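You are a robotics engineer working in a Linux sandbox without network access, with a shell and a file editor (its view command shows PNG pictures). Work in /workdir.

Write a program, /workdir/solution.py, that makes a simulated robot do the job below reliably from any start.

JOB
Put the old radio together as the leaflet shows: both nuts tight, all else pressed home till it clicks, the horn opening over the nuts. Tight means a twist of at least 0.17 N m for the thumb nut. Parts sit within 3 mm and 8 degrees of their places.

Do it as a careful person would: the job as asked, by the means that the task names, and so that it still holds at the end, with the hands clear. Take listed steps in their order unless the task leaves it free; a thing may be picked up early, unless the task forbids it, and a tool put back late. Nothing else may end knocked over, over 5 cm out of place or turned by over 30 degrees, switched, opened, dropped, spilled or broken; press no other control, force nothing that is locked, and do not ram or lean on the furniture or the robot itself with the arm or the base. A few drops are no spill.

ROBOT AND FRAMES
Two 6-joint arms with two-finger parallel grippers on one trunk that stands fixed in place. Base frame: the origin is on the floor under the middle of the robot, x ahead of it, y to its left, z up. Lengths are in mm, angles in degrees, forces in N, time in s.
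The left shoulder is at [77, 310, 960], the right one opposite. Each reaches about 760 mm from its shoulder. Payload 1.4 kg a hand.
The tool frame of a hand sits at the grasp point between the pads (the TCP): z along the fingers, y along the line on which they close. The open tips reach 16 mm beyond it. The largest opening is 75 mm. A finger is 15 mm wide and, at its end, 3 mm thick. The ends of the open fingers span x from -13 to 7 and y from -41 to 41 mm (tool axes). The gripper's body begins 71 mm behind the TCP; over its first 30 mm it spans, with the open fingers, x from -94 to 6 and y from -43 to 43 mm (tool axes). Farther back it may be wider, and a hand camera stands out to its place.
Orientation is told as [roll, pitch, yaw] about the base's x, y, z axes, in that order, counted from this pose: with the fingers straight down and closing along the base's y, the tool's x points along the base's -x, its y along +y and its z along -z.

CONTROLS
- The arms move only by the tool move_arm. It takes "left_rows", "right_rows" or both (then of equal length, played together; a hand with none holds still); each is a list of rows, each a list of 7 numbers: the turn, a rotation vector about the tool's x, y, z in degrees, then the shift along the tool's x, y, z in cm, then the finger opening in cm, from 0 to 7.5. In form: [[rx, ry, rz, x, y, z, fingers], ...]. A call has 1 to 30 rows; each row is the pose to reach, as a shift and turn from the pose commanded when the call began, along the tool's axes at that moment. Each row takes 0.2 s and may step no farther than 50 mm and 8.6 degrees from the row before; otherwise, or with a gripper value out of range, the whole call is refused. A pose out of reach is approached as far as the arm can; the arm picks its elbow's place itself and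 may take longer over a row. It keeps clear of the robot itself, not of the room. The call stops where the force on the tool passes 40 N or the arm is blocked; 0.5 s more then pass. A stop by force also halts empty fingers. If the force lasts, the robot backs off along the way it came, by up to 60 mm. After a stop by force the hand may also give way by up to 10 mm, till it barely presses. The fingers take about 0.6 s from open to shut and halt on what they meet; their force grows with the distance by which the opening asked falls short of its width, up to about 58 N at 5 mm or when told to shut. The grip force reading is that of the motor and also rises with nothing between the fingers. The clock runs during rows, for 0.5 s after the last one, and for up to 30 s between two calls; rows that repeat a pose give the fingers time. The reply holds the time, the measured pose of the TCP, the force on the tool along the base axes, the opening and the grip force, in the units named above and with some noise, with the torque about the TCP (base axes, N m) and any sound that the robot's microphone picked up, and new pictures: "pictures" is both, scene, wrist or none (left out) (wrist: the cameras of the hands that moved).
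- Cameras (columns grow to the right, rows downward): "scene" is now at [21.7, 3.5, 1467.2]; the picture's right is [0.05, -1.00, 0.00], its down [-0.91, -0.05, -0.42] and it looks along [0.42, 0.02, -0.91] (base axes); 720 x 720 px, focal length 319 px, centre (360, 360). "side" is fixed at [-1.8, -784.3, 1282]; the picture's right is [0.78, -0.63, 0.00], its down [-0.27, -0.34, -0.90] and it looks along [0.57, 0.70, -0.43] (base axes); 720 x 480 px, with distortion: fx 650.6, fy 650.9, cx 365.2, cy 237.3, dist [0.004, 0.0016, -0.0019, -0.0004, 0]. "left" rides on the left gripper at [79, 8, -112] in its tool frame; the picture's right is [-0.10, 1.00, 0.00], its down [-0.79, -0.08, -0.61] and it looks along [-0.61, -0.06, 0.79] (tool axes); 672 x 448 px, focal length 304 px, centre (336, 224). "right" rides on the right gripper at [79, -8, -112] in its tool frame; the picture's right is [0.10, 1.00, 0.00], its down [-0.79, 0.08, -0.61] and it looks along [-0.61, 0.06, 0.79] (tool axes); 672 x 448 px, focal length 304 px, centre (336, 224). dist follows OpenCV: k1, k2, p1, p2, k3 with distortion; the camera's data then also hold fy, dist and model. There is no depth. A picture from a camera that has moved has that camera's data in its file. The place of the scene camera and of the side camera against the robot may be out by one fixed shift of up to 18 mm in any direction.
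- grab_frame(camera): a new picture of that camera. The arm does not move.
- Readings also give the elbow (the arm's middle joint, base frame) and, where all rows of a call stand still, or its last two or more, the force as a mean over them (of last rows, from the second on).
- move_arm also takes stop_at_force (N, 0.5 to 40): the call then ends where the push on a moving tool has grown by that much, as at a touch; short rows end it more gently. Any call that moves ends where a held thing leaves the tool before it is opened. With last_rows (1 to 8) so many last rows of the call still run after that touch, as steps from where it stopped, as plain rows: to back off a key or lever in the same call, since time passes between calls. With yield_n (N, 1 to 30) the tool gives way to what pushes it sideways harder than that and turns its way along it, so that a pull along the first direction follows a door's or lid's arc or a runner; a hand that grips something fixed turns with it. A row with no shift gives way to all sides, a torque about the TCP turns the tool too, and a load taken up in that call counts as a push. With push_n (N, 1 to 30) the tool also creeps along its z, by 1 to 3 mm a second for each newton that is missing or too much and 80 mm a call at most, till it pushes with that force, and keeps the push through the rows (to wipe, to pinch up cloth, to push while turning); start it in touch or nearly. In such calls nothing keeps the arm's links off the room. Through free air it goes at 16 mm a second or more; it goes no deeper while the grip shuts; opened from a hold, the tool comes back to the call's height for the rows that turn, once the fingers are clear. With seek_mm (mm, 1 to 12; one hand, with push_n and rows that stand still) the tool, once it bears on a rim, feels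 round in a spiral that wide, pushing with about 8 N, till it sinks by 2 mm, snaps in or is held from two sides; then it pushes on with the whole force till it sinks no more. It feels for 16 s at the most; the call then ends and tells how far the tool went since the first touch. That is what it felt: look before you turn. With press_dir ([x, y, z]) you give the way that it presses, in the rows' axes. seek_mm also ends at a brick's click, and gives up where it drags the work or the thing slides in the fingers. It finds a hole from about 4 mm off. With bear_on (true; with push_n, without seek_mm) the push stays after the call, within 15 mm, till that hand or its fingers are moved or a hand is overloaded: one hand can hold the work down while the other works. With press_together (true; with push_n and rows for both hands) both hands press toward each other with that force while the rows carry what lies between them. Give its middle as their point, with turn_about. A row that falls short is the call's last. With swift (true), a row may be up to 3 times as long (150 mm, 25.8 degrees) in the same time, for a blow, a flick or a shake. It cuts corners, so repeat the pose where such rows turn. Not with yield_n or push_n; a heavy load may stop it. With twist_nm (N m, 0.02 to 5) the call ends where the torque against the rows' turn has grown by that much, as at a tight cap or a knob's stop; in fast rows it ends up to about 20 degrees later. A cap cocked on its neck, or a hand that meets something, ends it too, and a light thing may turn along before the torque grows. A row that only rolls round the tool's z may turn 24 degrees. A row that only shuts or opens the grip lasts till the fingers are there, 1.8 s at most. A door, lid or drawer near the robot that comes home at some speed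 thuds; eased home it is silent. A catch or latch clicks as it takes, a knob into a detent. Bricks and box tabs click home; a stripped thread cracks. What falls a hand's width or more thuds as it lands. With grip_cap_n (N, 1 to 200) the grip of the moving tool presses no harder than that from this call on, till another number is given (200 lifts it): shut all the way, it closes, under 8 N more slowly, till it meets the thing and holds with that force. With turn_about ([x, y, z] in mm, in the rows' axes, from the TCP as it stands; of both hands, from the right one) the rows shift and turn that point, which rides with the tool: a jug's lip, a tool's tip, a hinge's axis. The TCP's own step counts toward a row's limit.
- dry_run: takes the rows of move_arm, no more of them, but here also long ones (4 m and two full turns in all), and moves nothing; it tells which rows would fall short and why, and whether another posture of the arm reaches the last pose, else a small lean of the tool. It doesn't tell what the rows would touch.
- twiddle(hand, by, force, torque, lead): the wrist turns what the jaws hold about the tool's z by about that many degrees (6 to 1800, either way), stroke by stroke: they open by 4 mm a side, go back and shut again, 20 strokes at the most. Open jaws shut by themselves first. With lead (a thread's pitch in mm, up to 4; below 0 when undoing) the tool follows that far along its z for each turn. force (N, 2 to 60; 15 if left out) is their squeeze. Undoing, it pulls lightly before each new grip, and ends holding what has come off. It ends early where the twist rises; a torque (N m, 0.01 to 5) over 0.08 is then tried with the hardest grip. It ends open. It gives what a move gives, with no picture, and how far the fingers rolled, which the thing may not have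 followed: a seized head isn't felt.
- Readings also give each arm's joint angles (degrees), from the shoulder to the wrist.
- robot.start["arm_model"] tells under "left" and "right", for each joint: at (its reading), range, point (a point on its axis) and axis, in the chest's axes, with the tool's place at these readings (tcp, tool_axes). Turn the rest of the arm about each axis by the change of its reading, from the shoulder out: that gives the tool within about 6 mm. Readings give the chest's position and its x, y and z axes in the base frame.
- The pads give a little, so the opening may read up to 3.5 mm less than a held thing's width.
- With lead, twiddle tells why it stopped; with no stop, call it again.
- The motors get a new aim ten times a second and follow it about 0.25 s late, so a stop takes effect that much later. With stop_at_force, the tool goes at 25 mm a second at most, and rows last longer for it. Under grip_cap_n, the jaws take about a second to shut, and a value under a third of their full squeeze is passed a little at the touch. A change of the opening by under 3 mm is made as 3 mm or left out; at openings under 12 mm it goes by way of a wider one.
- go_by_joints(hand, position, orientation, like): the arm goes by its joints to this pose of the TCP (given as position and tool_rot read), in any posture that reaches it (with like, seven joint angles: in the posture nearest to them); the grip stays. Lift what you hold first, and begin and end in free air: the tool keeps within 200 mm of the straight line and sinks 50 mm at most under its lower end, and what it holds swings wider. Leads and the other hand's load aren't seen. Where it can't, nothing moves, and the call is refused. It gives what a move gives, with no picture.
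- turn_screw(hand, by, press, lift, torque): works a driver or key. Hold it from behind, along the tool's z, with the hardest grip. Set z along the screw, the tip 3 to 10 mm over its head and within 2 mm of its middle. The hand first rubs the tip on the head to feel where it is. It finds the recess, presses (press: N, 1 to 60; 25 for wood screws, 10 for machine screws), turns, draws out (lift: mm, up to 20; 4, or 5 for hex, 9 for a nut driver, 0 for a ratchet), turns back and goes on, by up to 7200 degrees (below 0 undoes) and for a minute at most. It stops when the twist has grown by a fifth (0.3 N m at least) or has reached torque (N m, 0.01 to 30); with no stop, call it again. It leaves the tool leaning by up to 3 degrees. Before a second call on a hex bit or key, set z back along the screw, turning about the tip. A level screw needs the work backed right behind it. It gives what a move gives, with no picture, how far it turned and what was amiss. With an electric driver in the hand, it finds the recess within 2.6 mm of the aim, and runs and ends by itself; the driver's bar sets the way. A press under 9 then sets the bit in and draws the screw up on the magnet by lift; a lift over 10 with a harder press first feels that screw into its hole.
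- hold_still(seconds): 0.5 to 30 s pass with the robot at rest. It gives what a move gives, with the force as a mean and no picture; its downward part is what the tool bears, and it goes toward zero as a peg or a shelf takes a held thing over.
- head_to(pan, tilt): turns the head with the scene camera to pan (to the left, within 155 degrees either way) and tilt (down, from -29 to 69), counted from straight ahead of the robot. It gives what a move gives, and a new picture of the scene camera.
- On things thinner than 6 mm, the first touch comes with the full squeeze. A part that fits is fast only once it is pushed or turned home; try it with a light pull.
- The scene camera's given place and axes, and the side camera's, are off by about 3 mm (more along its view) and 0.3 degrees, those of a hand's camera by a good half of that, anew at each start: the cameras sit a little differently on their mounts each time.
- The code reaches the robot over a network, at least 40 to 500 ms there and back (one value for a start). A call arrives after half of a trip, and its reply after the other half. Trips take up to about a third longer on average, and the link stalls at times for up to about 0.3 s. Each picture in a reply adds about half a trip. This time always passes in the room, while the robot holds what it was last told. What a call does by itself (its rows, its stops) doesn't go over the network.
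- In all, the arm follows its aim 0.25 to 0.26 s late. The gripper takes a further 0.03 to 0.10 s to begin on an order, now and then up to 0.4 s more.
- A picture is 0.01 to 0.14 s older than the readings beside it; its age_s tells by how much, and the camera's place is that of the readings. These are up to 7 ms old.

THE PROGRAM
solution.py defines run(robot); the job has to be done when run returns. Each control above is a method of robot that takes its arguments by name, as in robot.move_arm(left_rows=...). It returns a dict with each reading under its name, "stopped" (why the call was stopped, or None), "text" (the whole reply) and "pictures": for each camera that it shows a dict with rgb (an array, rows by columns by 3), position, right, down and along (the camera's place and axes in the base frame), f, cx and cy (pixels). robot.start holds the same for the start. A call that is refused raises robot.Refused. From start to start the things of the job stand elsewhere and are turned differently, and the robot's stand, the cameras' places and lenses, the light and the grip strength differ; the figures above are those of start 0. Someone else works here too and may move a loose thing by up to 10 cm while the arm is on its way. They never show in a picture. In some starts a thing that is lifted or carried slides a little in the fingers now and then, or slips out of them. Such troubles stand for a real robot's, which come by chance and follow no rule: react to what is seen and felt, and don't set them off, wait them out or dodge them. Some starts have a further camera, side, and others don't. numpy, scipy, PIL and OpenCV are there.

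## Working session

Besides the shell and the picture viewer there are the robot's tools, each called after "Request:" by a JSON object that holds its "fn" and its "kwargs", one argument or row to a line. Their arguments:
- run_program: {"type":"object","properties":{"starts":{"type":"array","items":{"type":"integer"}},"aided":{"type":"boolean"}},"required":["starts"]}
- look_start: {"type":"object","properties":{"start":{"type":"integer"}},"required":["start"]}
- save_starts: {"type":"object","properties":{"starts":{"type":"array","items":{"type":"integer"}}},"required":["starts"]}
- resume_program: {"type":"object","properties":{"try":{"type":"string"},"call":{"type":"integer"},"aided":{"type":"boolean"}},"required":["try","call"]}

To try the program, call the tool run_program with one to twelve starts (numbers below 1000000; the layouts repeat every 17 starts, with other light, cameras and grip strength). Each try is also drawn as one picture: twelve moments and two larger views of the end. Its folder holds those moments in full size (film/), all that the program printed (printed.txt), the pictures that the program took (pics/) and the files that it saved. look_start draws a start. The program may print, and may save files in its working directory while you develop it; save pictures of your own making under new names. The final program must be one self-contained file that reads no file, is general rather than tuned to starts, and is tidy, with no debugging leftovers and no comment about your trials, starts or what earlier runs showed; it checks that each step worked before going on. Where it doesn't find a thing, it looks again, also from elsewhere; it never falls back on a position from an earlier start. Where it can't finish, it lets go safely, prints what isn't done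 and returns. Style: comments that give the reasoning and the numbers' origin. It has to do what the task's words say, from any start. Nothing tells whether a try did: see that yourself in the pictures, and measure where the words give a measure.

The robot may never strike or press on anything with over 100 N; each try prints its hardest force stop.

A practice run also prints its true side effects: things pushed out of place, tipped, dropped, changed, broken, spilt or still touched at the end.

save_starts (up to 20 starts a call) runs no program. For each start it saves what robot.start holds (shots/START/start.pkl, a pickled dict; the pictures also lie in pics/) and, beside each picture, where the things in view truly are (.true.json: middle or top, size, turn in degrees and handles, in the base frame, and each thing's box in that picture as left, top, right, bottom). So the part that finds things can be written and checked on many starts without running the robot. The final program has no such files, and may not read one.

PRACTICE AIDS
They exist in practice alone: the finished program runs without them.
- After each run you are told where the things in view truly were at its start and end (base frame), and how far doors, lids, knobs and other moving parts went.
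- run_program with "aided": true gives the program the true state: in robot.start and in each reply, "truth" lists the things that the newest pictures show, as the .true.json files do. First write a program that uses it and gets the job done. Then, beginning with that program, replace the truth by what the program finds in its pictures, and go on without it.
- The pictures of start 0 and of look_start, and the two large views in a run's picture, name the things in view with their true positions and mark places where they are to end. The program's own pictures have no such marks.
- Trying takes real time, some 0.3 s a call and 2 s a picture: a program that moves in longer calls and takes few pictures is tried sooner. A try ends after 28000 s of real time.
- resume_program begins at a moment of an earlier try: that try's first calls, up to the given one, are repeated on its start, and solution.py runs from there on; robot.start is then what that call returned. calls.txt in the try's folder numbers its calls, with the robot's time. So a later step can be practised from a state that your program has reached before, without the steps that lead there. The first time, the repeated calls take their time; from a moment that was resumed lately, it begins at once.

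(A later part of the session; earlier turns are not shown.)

```bash
cd /workdir; awk '/STEP 11/{f=1} f' runs/019_start35/log.txt | grep -v "   look" | cut -c1-230 | head -120
```

```text
1840.6 STEP 11 horn
1848.6 survey #387 cabinet [534.3 -48.3 815.9] [ 0.  -0.   0.1] []
1852.5    loose #388 0.55 677.00 1.00 [ 554.3 -338.4  751.6] z [0.0, -0.01, 1.0]
1852.7    loose #389 0.15 253.59 0.90 [ 520.8 -354.3  796.6] z [0.75, 0.66, 0.01]
1852.8    loose #390 0.12 35.38 0.90 [ 459.7 -342.9  800. ] z [0.96, 0.26, -0.02]
1852.9    loose #391 0.22 -103.43 0.22 [ 598.  -304.8  796.3] z [-0.95, -0.32, 0.01]
1853.0    loose #392 0.17 -85.44 0.90 [ 641.2 -395.4  796.6] z [-0.43, 0.9, 0.0]
1853.1    loose #393 0.14 -139.76 0.53 [ 614.5 -330.6  798.3] z [-0.99, -0.11, -0.01]
1853.2    loose #394 0.10 -147.18 0.68 [ 599.5 -283.5  797.1] z [-0.84, -0.54, 0.0]
1853.4    loose #395 0.55 687.67 0.90 [ 555.4 -338.3  751.3] z [-0.01, -0.01, 1.0]
1853.5    loose #396 0.30 227.47 0.90 [ 551.9 -339.4  751.8] z [-0.0, -0.01, 1.0]
1853.6    loose #397 0.27 228.67 0.90 [ 552.2 -339.3  751.2] z [-0.0, -0.01, 1.0]
1853.7    loose #398 0.23 170.73 0.90 [ 551.7 -339.5  751.7] z [0.01, 0.0, 1.0]
1853.8    loose #399 0.55 671.48 0.90 [ 555.6 -338.2  750.4] z [-0.0, -0.01, 1.0]
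1853.9    loose #400 0.31 299.86 0.90 [ 554.3 -337.5  750.2] z [0.02, -0.02, 1.0]
1854.1    loose #401 0.16 110.60 0.90 [ 479.8 -348.   770.5] z [0.89, 0.38, 0.26]
1854.3    loose #402 0.19 310.06 0.00 [ 537.5 -361.   770.6] z [0.51, 0.82, 0.27]
1854.5    loose #403 0.12 50.57 0.90 [ 477.9 -340.5  769.8] z [0.9, 0.33, 0.27]
1854.6    loose #404 0.19 -69.86 0.53 [ 597.7 -292.4  771.6] z [-0.87, -0.42, 0.26]
1854.7    loose #405 0.18 -122.74 0.68 [ 613.  -326.   770.1] z [-0.96, -0.12, 0.27]
1854.8    loose #406 0.18 -117.93 0.37 [ 593.2 -295.2  771.4] z [-0.85, -0.46, 0.26]
1855.0    loose #407 0.15 104.54 0.00 [ 687.6 -379.6  768.4] z [-0.61, 0.79, 0.09]
1855.1    loose #408 0.11 -20.05 0.75 [ 441.5 -362.2  770.9] z [0.9, 0.43, 0.07]
1855.2    loose #409 0.14 -78.79 0.75 [ 646.5 -184.4  771.1] z [-0.31, -0.95, 0.07]
1855.4    loose #410 0.17 49.20 0.75 [ 463.6 -340.3  772.6] z [0.92, 0.38, 0.07]
1855.5    loose #411 0.72 743.86 0.80 [ 557.3 -337.   744.5] z [0.01, 0.0, 1.0]
1855.6    loose #412 0.69 740.35 0.80 [ 556.3 -337.5  744.7] z [0.02, 0.0, 1.0]
1855.7    loose #413 0.73 751.00 0.80 [ 556.7 -337.6  743.8] z [0.02, 0.01, 1.0]
1855.8    loose #414 0.70 752.51 0.80 [ 556.4 -337.5  744.5] z [0.02, 0.0, 1.0]
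1855.9 PLAN horn R grip 392 at [-28.2   0.  148.2] z [-0.64, -0.0, -0.77] cost 3.4 take 1.4 put 2.1 final
1859.6    loose #415 0.32 [ 560.8 -342.2  747.6] z [-0.0, 0.02, 1.0]
1859.7    loose #416 0.85 [ 559.4 -342.9  750.3] z [0.0, 0.01, 1.0]
1859.7   take horn [-6.1 -4.4 -4.1] [ 0.3 -1.   0.7]
1861.1   at grip horn [ 0.6 -0.4 -0.5] [ 0.1  0.4 -0.2]
1862.1   gripped right gap 21.8 horn 22.50
1864.8    held #417 0.09 -130.00 [ 555.3 -340.7  781.7] z [0.02, 0.01, 1.0]
1864.9    held #418 0.85 595.70 [ 582.3 -342.2  765.9] z [-0.16, 0.02, 0.99]
1864.9   slid [-24.2 -11.7 -15.7] [-4.3  9.7  0.9]
1871.6   posts 120 9.51 [[-160.6639612168018, 239.69132566117577, 182.89077330234784], [-232.90947564962613, 150.0103437141396, 222.26486135135224]] [1. 1.] [1.9 1.3]
1880.6    socket #419 0.95 [535.3 -48.3 816.1] z [0.0, 0.0, 1.0]
1886.8    socket #420 0.96 [534.3 -48.3 816.5] z [0.0, 0.0, 1.0]
1887.5    horn #421 0.46 [ 599.2 -176.8  818.4] z [-0.16, 0.02, 0.99]
1887.5    horn #422 0.46 [ 599.2 -176.8  818.4] z [-0.16, 0.02, 0.99]
1887.6    horn #423 0.86 [ 598.  -175.8  818.5] z [-0.16, 0.02, 0.99]
1887.6    horn #424 0.86 [ 598.  -175.8  818.5] z [-0.16, 0.02, 0.99]
1887.6   line up right gap 21.6 [-23.5   5.5  -0.3] [1.2 9.3 1.6] [0. 0. 0.] [0. 0. 0.]
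1896.2    socket #425 0.98 [534.1 -48.2 816.4] z [0.0, 0.0, 1.0]
1903.5    socket #426 0.98 [534.6 -49.6 816.2] z [0.0, 0.01, 1.0]
1904.2    horn #427 0.51 [ 572.4 -167.3  817.4] z [-0.0, 0.02, 1.0]
1904.2    horn #428 0.51 [ 572.4 -167.3  817.4] z [-0.0, 0.02, 1.0]
1904.3    horn #429 0.78 [ 572.  -166.4  816.7] z [-0.0, 0.02, 1.0]
1904.3    horn #430 0.78 [ 572.  -166.4  816.7] z [-0.0, 0.02, 1.0]
1904.3   line up right gap 21.6 [ 2.4 -3.9 -2.2] [1.1 0.  0. ] [0. 0. 0.] [0. 0. 0.]
1910.1    socket #431 0.98 [534.6 -49.6 816. ] z [0.0, 0.01, 1.0]
1917.5    socket #432 0.95 [534.6 -48.3 816.6] z [0.0, 0.0, 1.0]
1918.2    horn #433 0.53 [ 571.  -169.8  816.9] z [0.02, -0.02, 1.0]
1918.2    horn #434 0.53 [ 571.  -169.8  816.9] z [0.02, -0.02, 1.0]
1918.3    horn #435 0.74 [ 571.1 -169.8  816.3] z [0.02, -0.02, 1.0]
1918.3    horn #436 0.74 [ 571.1 -169.8  816.3] z [0.02, -0.02, 1.0]
1918.3   line up right gap 21.6 [ 3.3 -0.5 -2.5] [-1.  -1.  -0.6] [0. 0. 0.] [0. 0. 0.]
1923.2    socket #437 0.95 [534.4 -48.3 816.6] z [0.0, 0.0, 1.0]
1927.5    socket #438 0.99 [534.2 -49.6 816.6] z [0.0, 0.01, 1.0]
1928.2    horn #439 0.53 [ 573.8 -170.4  819.6] z [0.0, 0.0, 1.0]
1928.2    horn #440 0.53 [ 573.8 -170.4  819.6] z [0.0, 0.0, 1.0]
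1928.3    horn #441 0.79 [ 573.9 -170.3  819.2] z [0.0, 0.0, 1.0]
1928.3    horn #442 0.79 [ 573.9 -170.3  819.2] z [0.0, 0.0, 1.0]
1928.3   line up right gap 21.6 [ 0.5 -0.   0.3] [ 0.1 -0.1 -0.5] [0. 0. 0.] [0. 0. 0.]
1928.3   lined up: tilt 32 eye [-89.7 -10.6 229.5] gap 21.6
1928.3 STATE lined11 call 655
1933.4     dip [0. 0.] -> [ 7.1  0.9 -5.6] turn [ 0.1 -1.4  0.1] F [8.1, 2.1, 5.0] T [-0.03, 0.21, 0.04] lag [-0.1  0.5 -0.6  1.4  0.4  0. ] 
1936.2     light [0. 0.] -> [11.2  1.6 -8.4] turn [-0.1 -0.7  0.1] F [-7.9, -2.7, -0.3] T [0.04, -0.04, -0.02] lag [-0.1 -0.   1.   1.8  0.6  0.1] 
1937.4    socket #443 0.93 [533.8 -49.1 815.5] z [0.0, 0.01, 1.0]
1944.1    socket #444 0.95 [534.5 -48.6 817. ] z [0.0, 0.0, 1.0]
1944.8    horn #445 0.51 [ 571.3 -170.7  815.7] z [0.09, 0.0, 1.0]
1944.9    horn #446 0.51 [ 571.3 -170.7  815.7] z [0.09, 0.0, 1.0]
1944.9    horn #447 0.80 [ 571.5 -170.8  815. ] z [0.09, 0.0, 1.0]
1944.9    horn #448 0.80 [ 571.5 -170.8  815. ] z [0.09, 0.0, 1.0]
1944.9   seen [-2.9 -0.5 -0.9]
1951.9     dip [1.7 0. ] -> [ 2.8  0.2 -7.8] turn [-0.  -0.5  0.2] F [7.1, 2.6, 4.2] T [-0.06, 0.17, -0.01] lag [-0.1  0.4 -0.9  0.7  0.3  0.1] 
1955.0     light [1.7 0. ] -> [  6.5  -0.1 -10.4] turn [-0.1 -0.6  0.1] F [-7.3, -2.0, -0.7] T [-0.03, -0.14, -0.03] lag [-0.   0.2  0.4  2.3  0.5  0.2] 
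1956.3    socket #449 0.92 [534.7 -49.  817.5] z [0.0, 0.0, 1.0]
1964.3    socket #450 0.83 [534.6 -49.8 816.4] z [0.0, 0.01, 1.0]
1965.1    horn #451 0.54 [ 555.9 -172.6  818.5] z [0.16, 0.02, 0.99]
1965.1    horn #452 0.54 [ 555.9 -172.6  818.5] z [0.16, 0.02, 0.99]
1965.1    horn #453 0.80 [ 555.3 -171.8  818.4] z [0.16, 0.02, 0.99]
1965.2    horn #454 0.80 [ 555.3 -171.8  818.4] z [0.16, 0.02, 0.99]
1965.2   seen [-19.1  -1.5   2.5]
1972.4    socket #455 0.94 [534.9 -49.8 816.1] z [-0.0, 0.01, 1.0]
1977.7    socket #456 0.93 [534.3 -48.5 816.7] z [0.0, 0.0, 1.0]
1978.4    horn #457 0.55 [ 544.1 -172.7  826.6] z [0.2, 0.0, 0.98]
1978.4    horn #458 0.55 [ 544.1 -172.7  826.6] z [0.2, 0.0, 0.98]
1978.5    horn #459 0.80 [ 543.8 -172.3  826.6] z [0.2, 0.0, 0.98]
1978.5    horn #460 0.80 [ 543.8 -172.3  826.6] z [0.2, 0.0, 0.98]
1978.5   line up right gap 21.4 [30.6  2.   7.7] [  0.2 -11.5   0.6] [0. 0. 0.] [0. 0. 0.]
1985.2    socket #461 0.97 [534.1 -48.4 816.6] z [0.0, 0.0, 1.0]
1989.8    socket #462 0.98 [534.5 -49.4 816.1] z [0.0, 0.01, 1.0]
1990.6    horn #463 0.56 [ 572.1 -170.8  818. ] z [-0.0, 0.01, 1.0]
1990.6    horn #464 0.56 [ 572.1 -170.8  818. ] z [-0.0, 0.01, 1.0]
1990.7    horn #465 0.81 [ 572.5 -170.8  817.2] z [-0.0, 0.01, 1.0]
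1990.7    horn #466 0.81 [ 572.5 -170.8  817.2] z [-0.0, 0.01, 1.0]
1990.7   line up right gap 21.4 [ 1.9  0.5 -1.7] [0.5 0.  0.3] [0. 0. 0.] [0. 0. 0.]
1990.7   lined up: tilt 43 eye [-102.3  -10.6  202.4] gap 21.4
1994.6     dip [-1.7  0. ] -> [-1.5  0.4 -9.2] turn [-0.  -0.1  0.2] F [-1.4, 0.8, -0.9] T [-0.05, -0.05, 0.01] lag [-0.1  0.   0.2  0.   0.2 -0.1] 
1996.9     light [-1.7  0. ] -> [ -2.3   0.4 -11.1] turn [-0.1  0.3  0.2] F [3.1, 0.8, 2.3] T [0.0, 0.15, 0.02] lag [ 0.  -0.1  0.9  1.7  0.2  0.2] 
1998.3    socket #467 0.98 [534.4 -49.2 815.9] z [0.0, 0.01, 1.0]
2005.3    socket #468 0.98 [534.7 -48.5 816.7] z [0.0, 0.0, 1.0]
2006.0    horn #469 0.53 [ 575.1 -171.2  806.7] z [-0.0, -0.02, 1.0]
2006.0    horn #470 0.53 [ 575.1 -171.2  806.7] z [-0.0, -0.02, 1.0]
2006.0    horn #471 0.86 [ 573.9 -170.4  807.1] z [-0.0, -0.02, 1.0]
2006.1    horn #472 0.86 [ 573.9 -170.4  807.1] z [-0.0, -0.02, 1.0]
2006.1   seen [-0.5 -0.1 -8.8]
2010.1     push (6,) -> [-2.   0.5 -0.5] turn [0.  0.4 0.2] F [-5.1, -1.1, 0.5] T [0.09, -0.12, 0.03] lag [0.  0.2 0.8 4.3 0.5 0. ] 
2013.1     push (11,) -> [-5.9  0.5 -2. ] turn [-0.   1.   0.3] F [6.2, 1.6, 7.0] T [-0.01, -0.04, -0.03] lag [0.  0.6 1.  7.9 1.  0. ] 
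2015.9     push (16,) -> [-9.1  0.7 -4. ] turn [0.  1.5 0.4] F [7.7, 1.3, 11.0] T [-0.16, -0.11, -0.08] lag [ 0.1  1.   1.  12.   1.5 -0.1] 
2019.1     push (21,) -> [-15.6   0.8  -5.4] turn [-0.   2.8  0.5] F [3.8, -0.1, 13.5] T [-0.08, -0.18, -0.05] lag [ 0.1  0.8  2.3 14.7  2.  -0.2] 
2022.3     push (26,) -> [-22.5   1.1  -7.4] turn [0.  3.7 0.7] F [7.1, 1.6, 20.4] T [-0.1, -0.18, -0.07] lag [ 0.1  1.5  2.  19.5  2.5 -0.4] 
2025.6   call 684 STOPPED stopped in row 5 (right hand): the arm was blocked; the commanded pose is now the measured one
2030.3     push (0,) -> [-3.6  3.5 -0.1] turn [0.7 0.5 0.2] F [6.7, 1.6, 5.2] T [0.01, 0.12, 0.01] lag [-0.   0.2 -0.1 -0.4 -0.7 -0.4] 
2035.4   SETBACK it did not click
2055.3 survey #473 cabinet [534.3 -48.3 815.9] [ 0.  -0.   0.1] ['horn']
```

```bash
cd /workdir; awk '/STEP 11/{f=1} f' runs/019_start35/log.txt | grep -vE "   look|socket" | tail -n +88 | awk '!/ loose /{print} / loose /{if($4>0.6)print}' | cut -c1-200 | head -110
```

```text
1996.9     light [-1.7  0. ] -> [ -2.3   0.4 -11.1] turn [-0.1  0.3  0.2] F [3.1, 0.8, 2.3] T [0.0, 0.15, 0.02] lag [ 0.  -0.1  0.9  1.7  0.2  0.2] 
2006.0    horn #469 0.53 [ 575.1 -171.2  806.7] z [-0.0, -0.02, 1.0]
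2006.0    horn #470 0.53 [ 575.1 -171.2  806.7] z [-0.0, -0.02, 1.0]
2006.0    horn #471 0.86 [ 573.9 -170.4  807.1] z [-0.0, -0.02, 1.0]
2006.1    horn #472 0.86 [ 573.9 -170.4  807.1] z [-0.0, -0.02, 1.0]
2006.1   seen [-0.5 -0.1 -8.8]
2010.1     push (6,) -> [-2.   0.5 -0.5] turn [0.  0.4 0.2] F [-5.1, -1.1, 0.5] T [0.09, -0.12, 0.03] lag [0.  0.2 0.8 4.3 0.5 0. ] 
2013.1     push (11,) -> [-5.9  0.5 -2. ] turn [-0.   1.   0.3] F [6.2, 1.6, 7.0] T [-0.01, -0.04, -0.03] lag [0.  0.6 1.  7.9 1.  0. ] 
2015.9     push (16,) -> [-9.1  0.7 -4. ] turn [0.  1.5 0.4] F [7.7, 1.3, 11.0] T [-0.16, -0.11, -0.08] lag [ 0.1  1.   1.  12.   1.5 -0.1] 
2019.1     push (21,) -> [-15.6   0.8  -5.4] turn [-0.   2.8  0.5] F [3.8, -0.1, 13.5] T [-0.08, -0.18, -0.05] lag [ 0.1  0.8  2.3 14.7  2.  -0.2] 
2022.3     push (26,) -> [-22.5   1.1  -7.4] turn [0.  3.7 0.7] F [7.1, 1.6, 20.4] T [-0.1, -0.18, -0.07] lag [ 0.1  1.5  2.  19.5  2.5 -0.4] 
2025.6   call 684 STOPPED stopped in row 5 (right hand): the arm was blocked; the commanded pose is now the measured one
2030.3     push (0,) -> [-3.6  3.5 -0.1] turn [0.7 0.5 0.2] F [6.7, 1.6, 5.2] T [0.01, 0.12, 0.01] lag [-0.   0.2 -0.1 -0.4 -0.7 -0.4] 
2035.4   SETBACK it did not click
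2055.3 survey #473 cabinet [534.3 -48.3 815.9] [ 0.  -0.   0.1] ['horn']
2060.0    loose #474 0.64 344.57 1.00 [ 576.7 -172.1  804.2] z [-0.02, -0.0, 1.0]
2063.2    loose #497 0.66 371.78 0.80 [ 573.3 -172.9  800.8] z [0.01, 0.02, 1.0]
2063.4    loose #498 0.72 401.28 0.80 [ 574.9 -176.1  801.7] z [0.0, 0.04, 1.0]
2063.5    loose #499 0.69 374.36 0.80 [ 574.9 -176.4  801.6] z [0.0, 0.04, 1.0]
2063.7 PLAN horn R grip 392 at [-28.2   0.  148.2] z [-0.64, -0.0, -0.77] cost 6.5 take 3.0 put 2.1 final
2067.9    loose #501 0.88 [ 574.8 -177.3  804.2] z [0.0, 0.03, 1.0]
2067.9   take horn [-1.8 -1.7 -1.5] [0.  0.2 0.2]
2069.1   at grip horn [ 3.7 -0.4  0.6] [0.1 0.2 0.2]
2070.5   at grip horn [-0.5 -0.7  1.3] [ 0.  0. -0.]
2072.8   gripped right gap 22.0 horn 22.50
2077.3    held #502 0.92 263.99 [ 571.6 -178.7  835.7] z [0.01, 0.04, 1.0]
2082.0   posts 109 9.11 [[-167.2552866437311, 225.94064949169191, 201.00135236610492], [-265.2897718886556, 156.77049654244752, 195.8615585468806]] [1. 1.] [1.8 1.7]
2092.0    horn #505 0.61 [ 585.1 -164.8  827.7] z [-0.07, -0.01, 1.0]
2092.0    horn #506 0.61 [ 585.1 -164.8  827.7] z [-0.07, -0.01, 1.0]
2092.1    horn #507 0.92 [ 585.  -164.6  827.5] z [-0.07, -0.01, 1.0]
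2092.1    horn #508 0.92 [ 585.  -164.6  827.5] z [-0.07, -0.01, 1.0]
2092.1   line up right gap 22.0 [-10.6  -5.7   8.6] [-0.7  4.1  1. ] [0. 0. 0.] [0. 0. 0.]
2100.8    horn #511 0.60 [ 575.9 -168.6  823.1] z [-0.01, -0.0, 1.0]
2100.8    horn #512 0.60 [ 575.9 -168.6  823.1] z [-0.01, -0.0, 1.0]
2100.9    horn #513 0.91 [ 575.8 -168.3  823. ] z [-0.01, -0.0, 1.0]
2100.9    horn #514 0.91 [ 575.8 -168.3  823. ] z [-0.01, -0.0, 1.0]
2100.9   line up right gap 22.0 [-1.4 -2.   4.2] [-0.   0.5 -0.7] [0. 0. 0.] [0. 0. 0.]
2100.9   lined up: tilt 36 eye [-97.6  -8.9 209.8] gap 22.0
2100.9 STATE lined11 call 712
2105.1     dip [0. 0.] -> [-0.5  0.7 -8.9] turn [ 0.3  0.2 -0.1] F [6.1, 2.3, 2.2] T [-0.04, 0.18, -0.04] lag [ 0.1 -0.5  0.7 -0.6 -0.1 -0.4] 
2107.7     light [0. 0.] -> [ -0.1   1.8 -11.2] turn [ 0.2 -0.1  0.2] F [-0.6, 0.3, 4.0] T [-0.12, 0.03, -0.01] lag [0.1 0.3 0.1 2.2 0.2 0.1] 
2115.8    horn #517 0.63 [ 575.  -172.2  807.2] z [0.0, 0.01, 1.0]
2115.8    horn #518 0.63 [ 575.  -172.2  807.2] z [0.0, 0.01, 1.0]
2115.8    horn #519 0.77 [ 574.1 -171.3  807.6] z [0.0, 0.01, 1.0]
2115.9    horn #520 0.77 [ 574.1 -171.3  807.6] z [0.0, 0.01, 1.0]
2115.9   seen [-0.3 -1.1 -8.3]
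2120.0     push (6,) -> [ 0.3  1.2 -0.8] turn [0.3 0.  0.2] F [-4.8, -2.0, 2.8] T [-0.13, -0.15, 0.02] lag [0.1 0.4 0.2 4.2 0.4 0.2] 
2122.8     push (11,) -> [-4.4  1.2 -2.2] turn [0.3 0.7 0.3] F [-3.4, -0.6, 6.4] T [-0.16, -0.11, -0.01] lag [0.1 0.8 0.3 7.1 1.  0.2] 
2125.0     push (16,) -> [-7.2  1.2 -3.5] turn [0.3 1.2 0.3] F [0.2, 0.4, 10.6] T [-0.22, -0.1, -0.03] lag [ 0.2  1.1  0.6 10.3  1.7  0.2] 
2127.4     push (21,) -> [-13.3   2.4  -6.4] turn [0.4 2.  0.6] F [7.5, -0.3, 16.9] T [-0.02, 0.0, 0.03] lag [ 0.1  1.7  0.1 14.   2.2  0.3] 
2130.2     push (26,) -> [-19.3   2.2  -6.7] turn [0.5 3.3 0.6] F [7.9, 0.0, 20.6] T [-0.16, -0.05, 0.04] lag [ 0.2  1.4  1.8 16.1  2.7  0.1] 
2132.8     push (31,) -> [-32.2   2.7 -10.1] turn [0.7 5.2 0.9] F [6.6, 0.9, 24.7] T [-0.17, -0.2, -0.07] lag [ 0.3  2.   1.2 19.8  3.   0.1] 
2135.9     push (36,) -> [-53.2   1.   -9. ] turn [0.7 8.3 1.2] F [8.7, -0.5, 32.2] T [0.02, -0.25, -0.04] lag [ 0.4  2.7  1.7 22.1  3.5  0.1] 
2144.4     push (0,) -> [-1.2  3.1 -0.7] turn [0.8 0.2 0. ] F [-3.1, -1.9, -2.5] T [0.1, -0.07, 0.0] lag [ 0.2  0.1 -0.4  0.2 -0.8 -0.3] 
2146.9   SETBACK it did not click
2159.1 survey #521 cabinet [534.3 -48.3 815.9] [ 0.  -0.   0.1] ['horn']
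2167.6    loose #545 0.71 391.55 0.80 [ 575.4 -171.3  801.9] z [-0.0, 0.0, 1.0]
2167.7    loose #546 0.71 383.06 0.80 [ 575.1 -170.8  801.5] z [0.0, 0.0, 1.0]
2167.7    loose #547 0.69 403.97 0.80 [ 574.9 -175.7  801.7] z [0.0, 0.03, 1.0]
2167.9 PLAN horn R grip 191 at [ 0.   0.2 46.8] z [-0.0, -0.77, -0.64] cost 5.7 take 2.1 put 3.6 final
2173.6    loose #549 0.67 [ 572.1 -170.1  802. ] z [0.02, 0.0, 1.0]
2173.9   take horn [ 3.  -2.2  2.9] [1.  1.8 0.1]
2175.7   at grip horn [-0.3  1.1  0.2] [ 0.   0.4 -0.1]
2177.3   gripped right gap 14.1 horn 14.00
2180.6    held #552 0.53 90.91 [ 572.3 -169.   835.3] z [-0.01, -0.02, 1.0]
2180.8    held #553 0.75 137.14 [ 572.6 -170.3  837.2] z [-0.01, -0.0, 1.0]
2180.8   slid [-1.  -0.6  0.4] [-0.1  1.4 -0.1]
2184.8   posts 271 7.44 [[-275.27713975089, -7.745472902100431, 189.3333489593607], [-134.24717856343534, 240.6023033282694, 179.67143356722852]] [1. 1.] [1.6 1.8]
2197.4    horn #556 0.72 [ 577.1 -170.   832.9] z [-0.03, -0.0, 1.0]
2197.4    horn #557 0.72 [ 577.1 -170.   832.9] z [-0.03, -0.0, 1.0]
2197.5    horn #558 0.88 [ 577.3 -170.3  832.6] z [-0.03, -0.0, 1.0]
2197.5    horn #559 0.88 [ 577.3 -170.3  832.6] z [-0.03, -0.0, 1.0]
2197.5   line up right gap 14.1 [-2.9  0.  13.7] [-0.3  1.6 -2.3] [0. 0. 0.] [0. 0. 0.]
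2207.1    horn #562 0.69 [ 575.1 -169.2  820.3] z [-0.01, 0.0, 1.0]
2207.1    horn #563 0.69 [ 575.1 -169.2  820.3] z [-0.01, 0.0, 1.0]
2207.2    horn #564 0.80 [ 575.4 -169.4  820.1] z [-0.01, 0.0, 1.0]
2207.2    horn #565 0.80 [ 575.4 -169.4  820.1] z [-0.01, 0.0, 1.0]
2207.2   line up right gap 14.1 [-1.  -0.9  1.2] [0.2 0.6 0.3] [0. 0. 0.] [0. 0. 0.]
2207.2   lined up: tilt 49 eye [ -3.4 -33.5 187.9] gap 14.1
2207.2 STATE lined11 call 752
2211.1     dip [0. 0.] -> [-0.5  0.5 -9.8] turn [ 0.7  0.2 -0.3] F [-9.8, 0.7, 0.2] T [0.1, -0.01, 0.02] lag [-0.   0.4 -0.9  0.7 -0.7 -0.4] 
2213.3     light [0. 0.] -> [ -0.8   1.7 -10.7] turn [ 0.6  0.1 -0.5] F [8.1, -1.4, 2.0] T [-0.2, 0.14, 0.07] lag [ 0.   0.9 -1.5  0.8 -2.8 -0.6] 
2222.8    horn #568 0.58 [ 574.6 -171.5  806.3] z [0.0, -0.0, 1.0]
2222.8    horn #569 0.58 [ 574.6 -171.5  806.3] z [0.0, -0.0, 1.0]
2222.8    horn #570 0.00 [ 572.3 -167.7  809.5] z [0.0, -0.0, 1.0]
2222.9    horn #571 0.00 [ 572.3 -167.7  809.5] z [0.0, -0.0, 1.0]
2222.9   SETBACK its plug is not to be seen
2227.9    held #572 0.74 162.87 [ 571.2 -170.4  835.4] z [0.01, -0.01, 1.0]
2228.1    held #573 0.31 130.84 [ 565.1 -154.8  837.9] z [0.12, -0.09, 0.99]
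2236.5    held #574 0.74 296.17 [ 567.1 -277.1  781.9] z [-0.01, -0.01, 1.0]
2236.6    held #575 0.13 362.69 [ 596.5 -265.7  739.5] z [-0.59, 0.04, 0.81]
2238.7   laid right gap 14.1 [ 7.4  3.2 -1.2] [ 0.2 -0.4 -0. ] [-0.1  0.3  0.2 -0.3 -0.5 -0.3]
2247.9 survey #576 cabinet [534.3 -48.3 815.9] [ 0.  -0.   0.1] []
2254.5    loose #600 0.70 722.68 0.80 [ 569.3 -284.7  747.1] z [0.01, -0.0, 1.0]
2254.6    loose #601 0.69 751.94 0.80 [ 569.  -284.9  745.8] z [0.02, 0.0, 1.0]
2254.8    loose #602 0.70 729.62 0.80 [ 569.6 -284.7  746.8] z [0.01, -0.0, 1.0]
2255.0 PLAN horn R grip 191 at [ 0.   0.2 46.8] z [-0.0, -0.77, -0.64] cost 7.6 take 2.5 put 3.6 final
2259.7    loose #604 0.71 [ 567.3 -283.7  746.9] z [0.01, 0.0, 1.0]
2259.8    loose #605 0.69 [ 567.6 -283.5  746.2] z [0.01, 0.0, 1.0]
2260.0   take horn [ 1.  -2.3 -0.5] [ 0.5  0.2 -0.7]
2261.4   at grip horn [-0.6  0.5  1.1] [-0.  -0.3  0. ]
2262.2   gripped right gap 14.1 horn 14.00
2264.7    held #607 0.47 264.87 [ 567.4 -284.7  779.6] z [-0.01, 0.0, 1.0]
2264.9    held #608 0.08 425.33 [ 592.1 -277.1  711.1] z [-0.59, 0.17, 0.79]
2269.5   posts 233 7.92 [[-278.0967299222438, 97.88251803152943, 205.16169689532626], [-173.4483411416977, 256.85549863998585, 192.70215820598617]] [1. 1.] [1.8 1.8]
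2278.5    horn #611 0.75 [ 580.3 -170.8  832.4] z [-0.04, 0.02, 1.0]
2278.5    horn #612 0.75 [ 580.3 -170.8  832.4] z [-0.04, 0.02, 1.0]
2278.6    horn #613 0.84 [ 580.1 -170.5  832.6] z [-0.04, 0.02, 1.0]
2278.7    horn #614 0.84 [ 580.1 -170.5  832.6] z [-0.04, 0.02, 1.0]
2278.7   line up right gap 14.1 [-5.7  0.2 13.7] [ 1.2  2.5 -3.4] [0. 0. 0.] [0. 0. 0.]
```

```bash
cd /workdir; awk '/STEP 11/{f=1} f' runs/019_start37/log.txt | grep -vE "   look|socket" | awk '!/ loose | horn #/{print} / loose /{if($4>0.7)print} / horn #/{n++; if(n%2==0)print}' | cut -c1-200 | head -130
```

```text
2442.7 STEP 11 horn
2450.9 survey #456 cabinet [523.1 -13.8 808.5] [ 0.  -0.  -1.6] []
2458.1    loose #480 0.78 980.29 0.80 [ 536.5 -332.5  738.9] z [0.02, 0.0, 1.0]
2458.2    loose #481 0.77 940.12 0.80 [ 536.9 -332.6  738.8] z [0.02, 0.0, 1.0]
2458.3    loose #482 0.77 975.57 0.80 [ 536.7 -332.5  738.5] z [0.02, 0.0, 1.0]
2458.4 PLAN horn R grip 392 at [-28.2   0.  148.2] z [-0.64, -0.0, -0.77] cost 3.5 take 1.4 put 2.1 final
2462.6    loose #484 0.87 [ 538.9 -331.5  742.1] z [0.0, -0.01, 1.0]
2462.6   take horn [-1.4  0.7  0.5] [-0.   0.3 -0.1]
2464.4   at grip horn [-0.8 -1.2  0.4] [-0.1  0.2  0. ]
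2465.5   gripped right gap 22.0 horn 22.50
2469.0    held #485 0.49 377.22 [ 537.7 -331.6  777.8] z [0.0, -0.02, 1.0]
2469.2    held #486 0.37 68.86 [ 632.9 -351.5  778.3] z [-0.59, 0.09, 0.8]
2475.4   posts 117 9.46 [[-46.716171536420916, 266.9362423207825, 186.71071548707982], [-195.86344661972805, 221.34500465004942, 200.7489012769763]] [0.8 1. ] [1.5 1.9]
2487.4    horn #490 0.68 [ 554.1 -141.1  822.3] z [0.02, 0.03, 1.0]
2487.5    horn #492 0.89 [ 554.2 -141.   821.8] z [0.02, 0.03, 1.0]
2487.5   line up right gap 22.0 [ 5.3  4.3 10.3] [ 1.9 -1.   0.3] [0. 0. 0.] [0. 0. 0.]
2497.8    horn #496 0.67 [ 558.2 -136.3  811.6] z [0.01, 0.0, 1.0]
2497.8    horn #498 0.80 [ 558.3 -136.5  810.8] z [0.01, 0.0, 1.0]
2497.8   line up right gap 22.0 [ 1.3 -0.4 -0.7] [ 0.  -0.3  0. ] [0. 0. 0.] [0. 0. 0.]
2497.8   lined up: tilt 41 eye [-100.1  -10.4  197.1] gap 22.0
2497.8 STATE lined11 call 819
2503.1     dip [0. 0.] -> [-1.1 -0.7 -8.2] turn [ 0.  -0.1  0.1] F [4.1, 2.2, 0.4] T [-0.01, 0.01, -0.04] lag [ 0.   0.5 -0.5  0.2  0.2 -0.1] 
2505.8     light [0. 0.] -> [ -3.3   0.7 -10.8] turn [0.  0.1 0.1] F [5.3, 2.0, 3.7] T [0.02, 0.17, 0.02] lag [-0.2  0.5 -0.1  2.2  0.4 -0.1] 
2515.3    horn #502 0.65 [ 559.3 -138.1  800. ] z [-0.01, -0.0, 1.0]
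2515.4    horn #504 0.47 [ 558.9 -137.3  799.9] z [-0.01, -0.0, 1.0]
2515.4   seen [-0.8 -0.4 -8.6]
2520.6     push (6,) -> [-2.   0.4  0.6] turn [0.3 0.2 0.3] F [-1.7, -2.1, 0.8] T [0.04, -0.15, -0.06] lag [0.1 0.8 0.  4.6 0.4 0.1] 
2524.4     push (11,) -> [-6.   0.8 -2.2] turn [0.  0.8 0.5] F [6.7, 1.4, 9.3] T [-0.1, 0.12, 0.0] lag [-0.   1.   0.1  8.3  1.1  0.1] 
2528.1     push (16,) -> [-9.6  1.  -3.5] turn [-0.   1.4  0.6] F [6.5, 1.4, 12.6] T [-0.02, -0.02, 0.0] lag [-0.1  1.3  0.5 11.9  1.7  0. ] 
2532.7     push (21,) -> [-16.9   0.4  -6.3] turn [0.1 2.6 0.6] F [4.0, 0.2, 15.1] T [-0.02, -0.22, -0.01] lag [ 0.1  1.7  0.5 15.5  1.9 -0.3] 
2537.4     push (26,) -> [-24.4   0.3  -6.3] turn [0.1 4.  0.9] F [3.7, 0.7, 19.6] T [0.01, -0.19, -0.06] lag [ 0.2  1.9  1.6 18.7  2.4 -0.3] 
2542.0     push (31,) -> [-43.6  -3.8  -8.9] turn [-0.4  6.9  1.1] F [6.3, -0.8, 27.3] T [0.14, -0.29, 0.01] lag [ 0.3  2.4  1.9 21.   2.9 -0.4] 
2546.6   call 831 STOPPED stopped in row 5 (right hand): the arm was blocked; the commanded pose is now the measured one
2555.4     push (0,) -> [-18.4  -3.1  -4.3] turn [-0.4  2.9  0.4] F [0.2, -0.1, 6.0] T [-0.07, 0.32, -0.04] lag [ 0.   0.1 -0.1 -2.9 -0.7 -0. ] 
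2564.5   call 835 STOPPED stopped in row 5 (right hand): the held thing left the tool; the commanded pose is now the measured one
2564.5   SETBACK it did not click
2592.2 survey #505 cabinet [523.1 -13.8 808.5] [ 0.  -0.  -1.6] ['horn']
2604.5 PLAN horn R grip 191 at [ 0.   0.2 46.8] z [-0.0, -0.77, -0.64] cost 4.6 take 1.3 put 3.3 final
2615.4   take horn [ 0.7 -6.7  0.3] [-1.8  0.2  0.6]
2619.3   at grip horn [-1.9  1.1 -1.3] [-0.2 -0.4  0.4]
2623.2   at grip horn [-0.4 -0.9  0.4] [ 0.2 -0.4 -0.1]
2626.8   gripped right gap 14.4 horn 14.00
2632.3    held #536 0.69 150.88 [ 559.2 -133.8  824.8] z [-0.01, -0.01, 1.0]
2632.5    held #537 0.77 163.03 [ 558.3 -135.8  826.3] z [-0.0, 0.0, 1.0]
2639.8   posts 315 7.37 [[-174.51671734989003, 228.3466879225789, 185.89495604215267], [-286.3009411264986, 11.108540257586256, 193.92589011118935]] [1. 1.] [1.9 1.7]
2657.2    horn #541 0.72 [ 561.6 -140.8  826.7] z [-0.03, 0.03, 1.0]
2657.3    horn #543 0.93 [ 562.  -141.   826.5] z [-0.03, 0.03, 1.0]
2657.3   line up right gap 14.0 [-2.5  4.  15. ] [1.8 1.9 0.7] [0. 0. 0.] [0. 0. 0.]
2672.4    horn #547 0.67 [ 558.5 -136.5  809.3] z [0.01, 0.01, 1.0]
2672.5    horn #549 0.50 [ 557.4 -136.7  809.8] z [0.01, 0.01, 1.0]
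2672.5   line up right gap 14.0 [ 2.2 -0.1 -1.7] [ 0.4 -0.7 -1. ] [0. 0. 0.] [0. 0. 0.]
2672.5   lined up: tilt 50 eye [ -6.8 -35.1 183.5] gap 14.0
2672.5 STATE lined11 call 859
2679.6     dip [0. 0.] -> [-2.5  1.1 -9.2] turn [ 0.4  0.2 -0.1] F [4.6, -2.1, -0.8] T [-0.09, 0.12, -0.02] lag [-0.1  0.7 -1.4  0.9 -0.2 -0.5] 
2683.4     light [0. 0.] -> [ -3.3   0.9 -10.4] turn [ 0.8  0.4 -0.3] F [-2.7, 0.5, 2.1] T [0.06, 0.09, 0.0] lag [ 0.2  0.2 -0.2  0.1 -3.2 -0.2] 
2695.8    horn #553 0.22 [ 559.1 -138.6  799.3] z [0.0, -0.01, 1.0]
2695.8    horn #555 0.00 [ 558.2 -136.5  799.8] z [0.0, -0.01, 1.0]
2695.8   SETBACK its plug is not to be seen
2703.0    held #556 0.78 160.72 [ 557.8 -135.1  826.8] z [-0.02, -0.04, 1.0]
2703.2    held #557 0.50 89.62 [ 556.1 -139.2  838.8] z [0.05, -0.02, 1.0]
2716.4    held #558 0.81 464.33 [ 486.6 -238.3  780.4] z [0.01, -0.0, 1.0]
2719.6   laid right gap 14.0 [-2.2 -1.4 -1.5] [0.  0.1 0.3] [-0.2 -0.3  0.5 -0.7 -0.2  0.4]
2728.3 survey #559 cabinet [523.1 -13.8 808.5] [ 0.  -0.  -1.6] []
2735.7    loose #583 0.73 832.56 0.80 [ 493.2 -241.9  738.4] z [0.02, 0.01, 1.0]
2735.8    loose #584 0.71 858.96 0.80 [ 494.1 -241.6  738.5] z [0.01, 0.0, 1.0]
2735.9    loose #585 0.71 877.24 0.80 [ 494.5 -241.5  739. ] z [0.01, 0.0, 1.0]
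2736.1 PLAN horn R grip 392 at [-28.2   0.  148.2] z [-0.64, -0.0, -0.77] cost 6.5 take 2.9 put 2.1 final
2741.7    loose #587 0.91 [ 494.1 -241.6  741.8] z [0.01, 0.0, 1.0]
2741.7   take horn [-1.4 -0.3 -2.5] [ 0.2 -0.   0.3]
2743.2   at grip horn [ 0.9  0.  -0.2] [ 0.1  0.1 -0.1]
2744.5   gripped right gap 22.0 horn 22.50
2748.3    held #588 0.91 490.84 [ 490.4 -242.4  776.5] z [0.02, 0.01, 1.0]
2757.0   posts 139 9.20 [[-208.91988611632303, 217.46839553264027, 200.7348720602712], [-51.458542153984695, 270.0652310495501, 209.73131280269297]] [1.  0.8] [2.  1.8]
2770.6    horn #592 0.50 [ 556.5 -139.6  824.7] z [0.01, 0.02, 1.0]
2770.7    horn #594 0.90 [ 556.2 -138.8  824.5] z [0.01, 0.02, 1.0]
2770.7   line up right gap 22.0 [ 3.4  2.  13.1] [ 1.2 -0.4  1.2] [0. 0. 0.] [0. 0. 0.]
2784.0    horn #598 0.61 [ 557.4 -134.8  812.5] z [-0.0, -0.02, 1.0]
2784.1    horn #600 0.74 [ 556.9 -134.4  812.3] z [-0.0, -0.02, 1.0]
2784.1   line up right gap 22.0 [ 2.8 -2.4  0.8] [-1.   0.1  0.4] [0. 0. 0.] [0. 0. 0.]
2798.0    horn #604 0.39 [ 560.1 -137.6  810.2] z [0.01, 0.0, 1.0]
2798.1    horn #606 0.64 [ 559.6 -136.6  809.9] z [0.01, 0.0, 1.0]
2798.1   line up right gap 22.0 [ 0.1 -0.3 -1.6] [ 0.1 -0.4 -1.8] [0. 0. 0.] [0. 0. 0.]
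2798.1   lined up: tilt 41 eye [-98.8  -6.5 195.2] gap 22.0
2798.1 STATE lined11 call 897
2806.5     dip [0. 0.] -> [  1.5  -0.9 -10.3] turn [ 0.2 -0.1 -0.1] F [5.6, 2.7, 1.0] T [-0.04, 0.14, -0.02] lag [ 0.2 -0.2  0.   0.3 -0.  -0.1] 
2810.6     light [0. 0.] -> [  0.5   0.3 -12. ] turn [0.2 0.2 0.1] F [-0.5, -0.5, 3.7] T [0.05, 0.07, 0.01] lag [ 0.   0.2  0.2  2.2  0.2 -0.1] 
2823.6    horn #610 0.58 [ 560.7 -139.1  799.3] z [0.0, 0.01, 1.0]
2823.7    horn #612 0.77 [ 558.9 -137.4  799.7] z [0.0, 0.01, 1.0]
2823.7   seen [-0.7 -0.4 -8.8]
2831.5     push (6,) -> [-1.5  1.7 -0.7] turn [0.2 0.2 0.4] F [6.7, 1.2, 6.4] T [0.02, 0.11, 0.02] lag [-0.   0.5  0.1  4.8  0.5  0.1] 
2836.1     push (11,) -> [-8.   1.7 -1.8] turn [0.1 1.4 0.4] F [-0.4, -1.9, 5.6] T [0.12, -0.17, 0.02] lag [-0.1  0.6  1.2  7.1  1.  -0.1] 
2841.1     push (16,) -> [-11.1   1.8  -3.1] turn [0.2 1.9 0.6] F [6.1, -0.4, 12.8] T [0.09, -0.02, 0.0] lag [ 0.   0.9  1.5 11.1  1.5 -0.1] 
2846.0     push (21,) -> [-18.2   1.   -5.9] turn [0.2 3.  0.8] F [8.1, 0.2, 16.3] T [0.12, -0.12, 0.04] lag [ 0.1  1.4  1.3 14.8  1.9 -0.1] 
2850.9     push (26,) -> [-25.1   0.8  -6.3] turn [0.2 4.2 0.9] F [9.0, 0.3, 23.1] T [0.14, -0.07, 0.04] lag [ 0.2  1.6  2.2 18.2  2.6 -0.3] 
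2855.9     push (31,) -> [-41.6  -2.5  -9.4] turn [-0.3  6.7  0.9] F [9.8, 1.4, 27.8] T [0.19, -0.24, -0.03] lag [ 0.1  2.1  2.1 21.2  3.3 -0.5] 
2860.0   call 909 STOPPED stopped in row 4 (right hand): the arm was blocked; the commanded pose is now the measured one
2867.2     push (0,) -> [-12.7  -1.3  -2.9] turn [0.  2.1 0.2] F [2.4, 0.3, 3.5] T [0.03, 0.16, -0.04] lag [ 0.1 -0.   0.1 -2.1 -0.8 -0.2] 
2875.0   SETBACK it did not click
2899.7 survey #613 cabinet [523.1 -13.8 808.5] [ 0.  -0.  -1.6] ['horn']
2912.1 PLAN horn R grip 191 at [ 0.   0.2 46.8] z [-0.0, -0.77, -0.64] cost 7.5 take 2.7 put 3.3 final
2919.8    loose #653 0.71 [ 557.1 -135.4  794. ] z [0.01, -0.0, 1.0]
2920.1   take horn [-0.5 -2.5  4. ] [0.3 0.2 0.2]
2921.9   at grip horn [ 0.9  0.2 -0.6] [-0.2  0.2  0. ]
2923.9   gripped right gap 14.0 horn 14.00
2928.0    held #656 0.56 139.97 [ 556.7 -133.6  826.8] z [-0.0, -0.02, 1.0]
2928.2    held #657 0.48 76.02 [ 556.3 -138.8  840.9] z [0.06, 0.0, 1.0]
2933.5   posts 296 7.75 [[-168.94146247079533, 218.055819207846, 184.22852474295053], [-283.8518663834675, -16.534584141629693, 195.61391803997913]] [1. 1.] [1.6 1.6]
2945.2    horn #661 0.68 [ 561.9 -139.5  827.5] z [-0.03, 0.02, 1.0]
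2945.3    horn #663 0.85 [ 561.8 -139.4  827.8] z [-0.03, 0.02, 1.0]
2945.3   line up right gap 14.0 [-2.2  2.4 16.3] [ 0.9  1.9 -1.9] [0. 0. 0.] [0. 0. 0.]
2957.1    horn #667 0.46 [ 562.2 -138.6  809.6] z [-0.0, 0.02, 1.0]
2957.1    horn #669 0.33 [ 559.1 -137.   810.3] z [-0.0, 0.02, 1.0]
2957.1   SETBACK its plug is not to be seen
2957.1 RESULT 11 False
2961.5    held #670 0.53 156.78 [ 557.9 -136.1  838.1] z [-0.01, -0.01, 1.0]
2961.7    held #671 0.24 185.52 [ 569.3 -113.   787.8] z [-0.36, -0.24, 0.9]
2972.5    held #672 0.57 325.91 [ 527.2 -236.5  779.3] z [0.01, -0.0, 1.0]
2972.7    held #673 0.13 565.65 [ 519.7 -283.9  733. ] z [-0.19, 0.38, 0.9]
2975.8   laid right gap 14.0 [ 2.9  1.  -1.7] [ 0.  -0.1 -0.1] [-0.  -0.   0.3 -0.3 -0.3 -0.3]
2984.8 survey #674 cabinet [523.1 -13.8 808.5] [ 0.  -0.  -1.6] []
```

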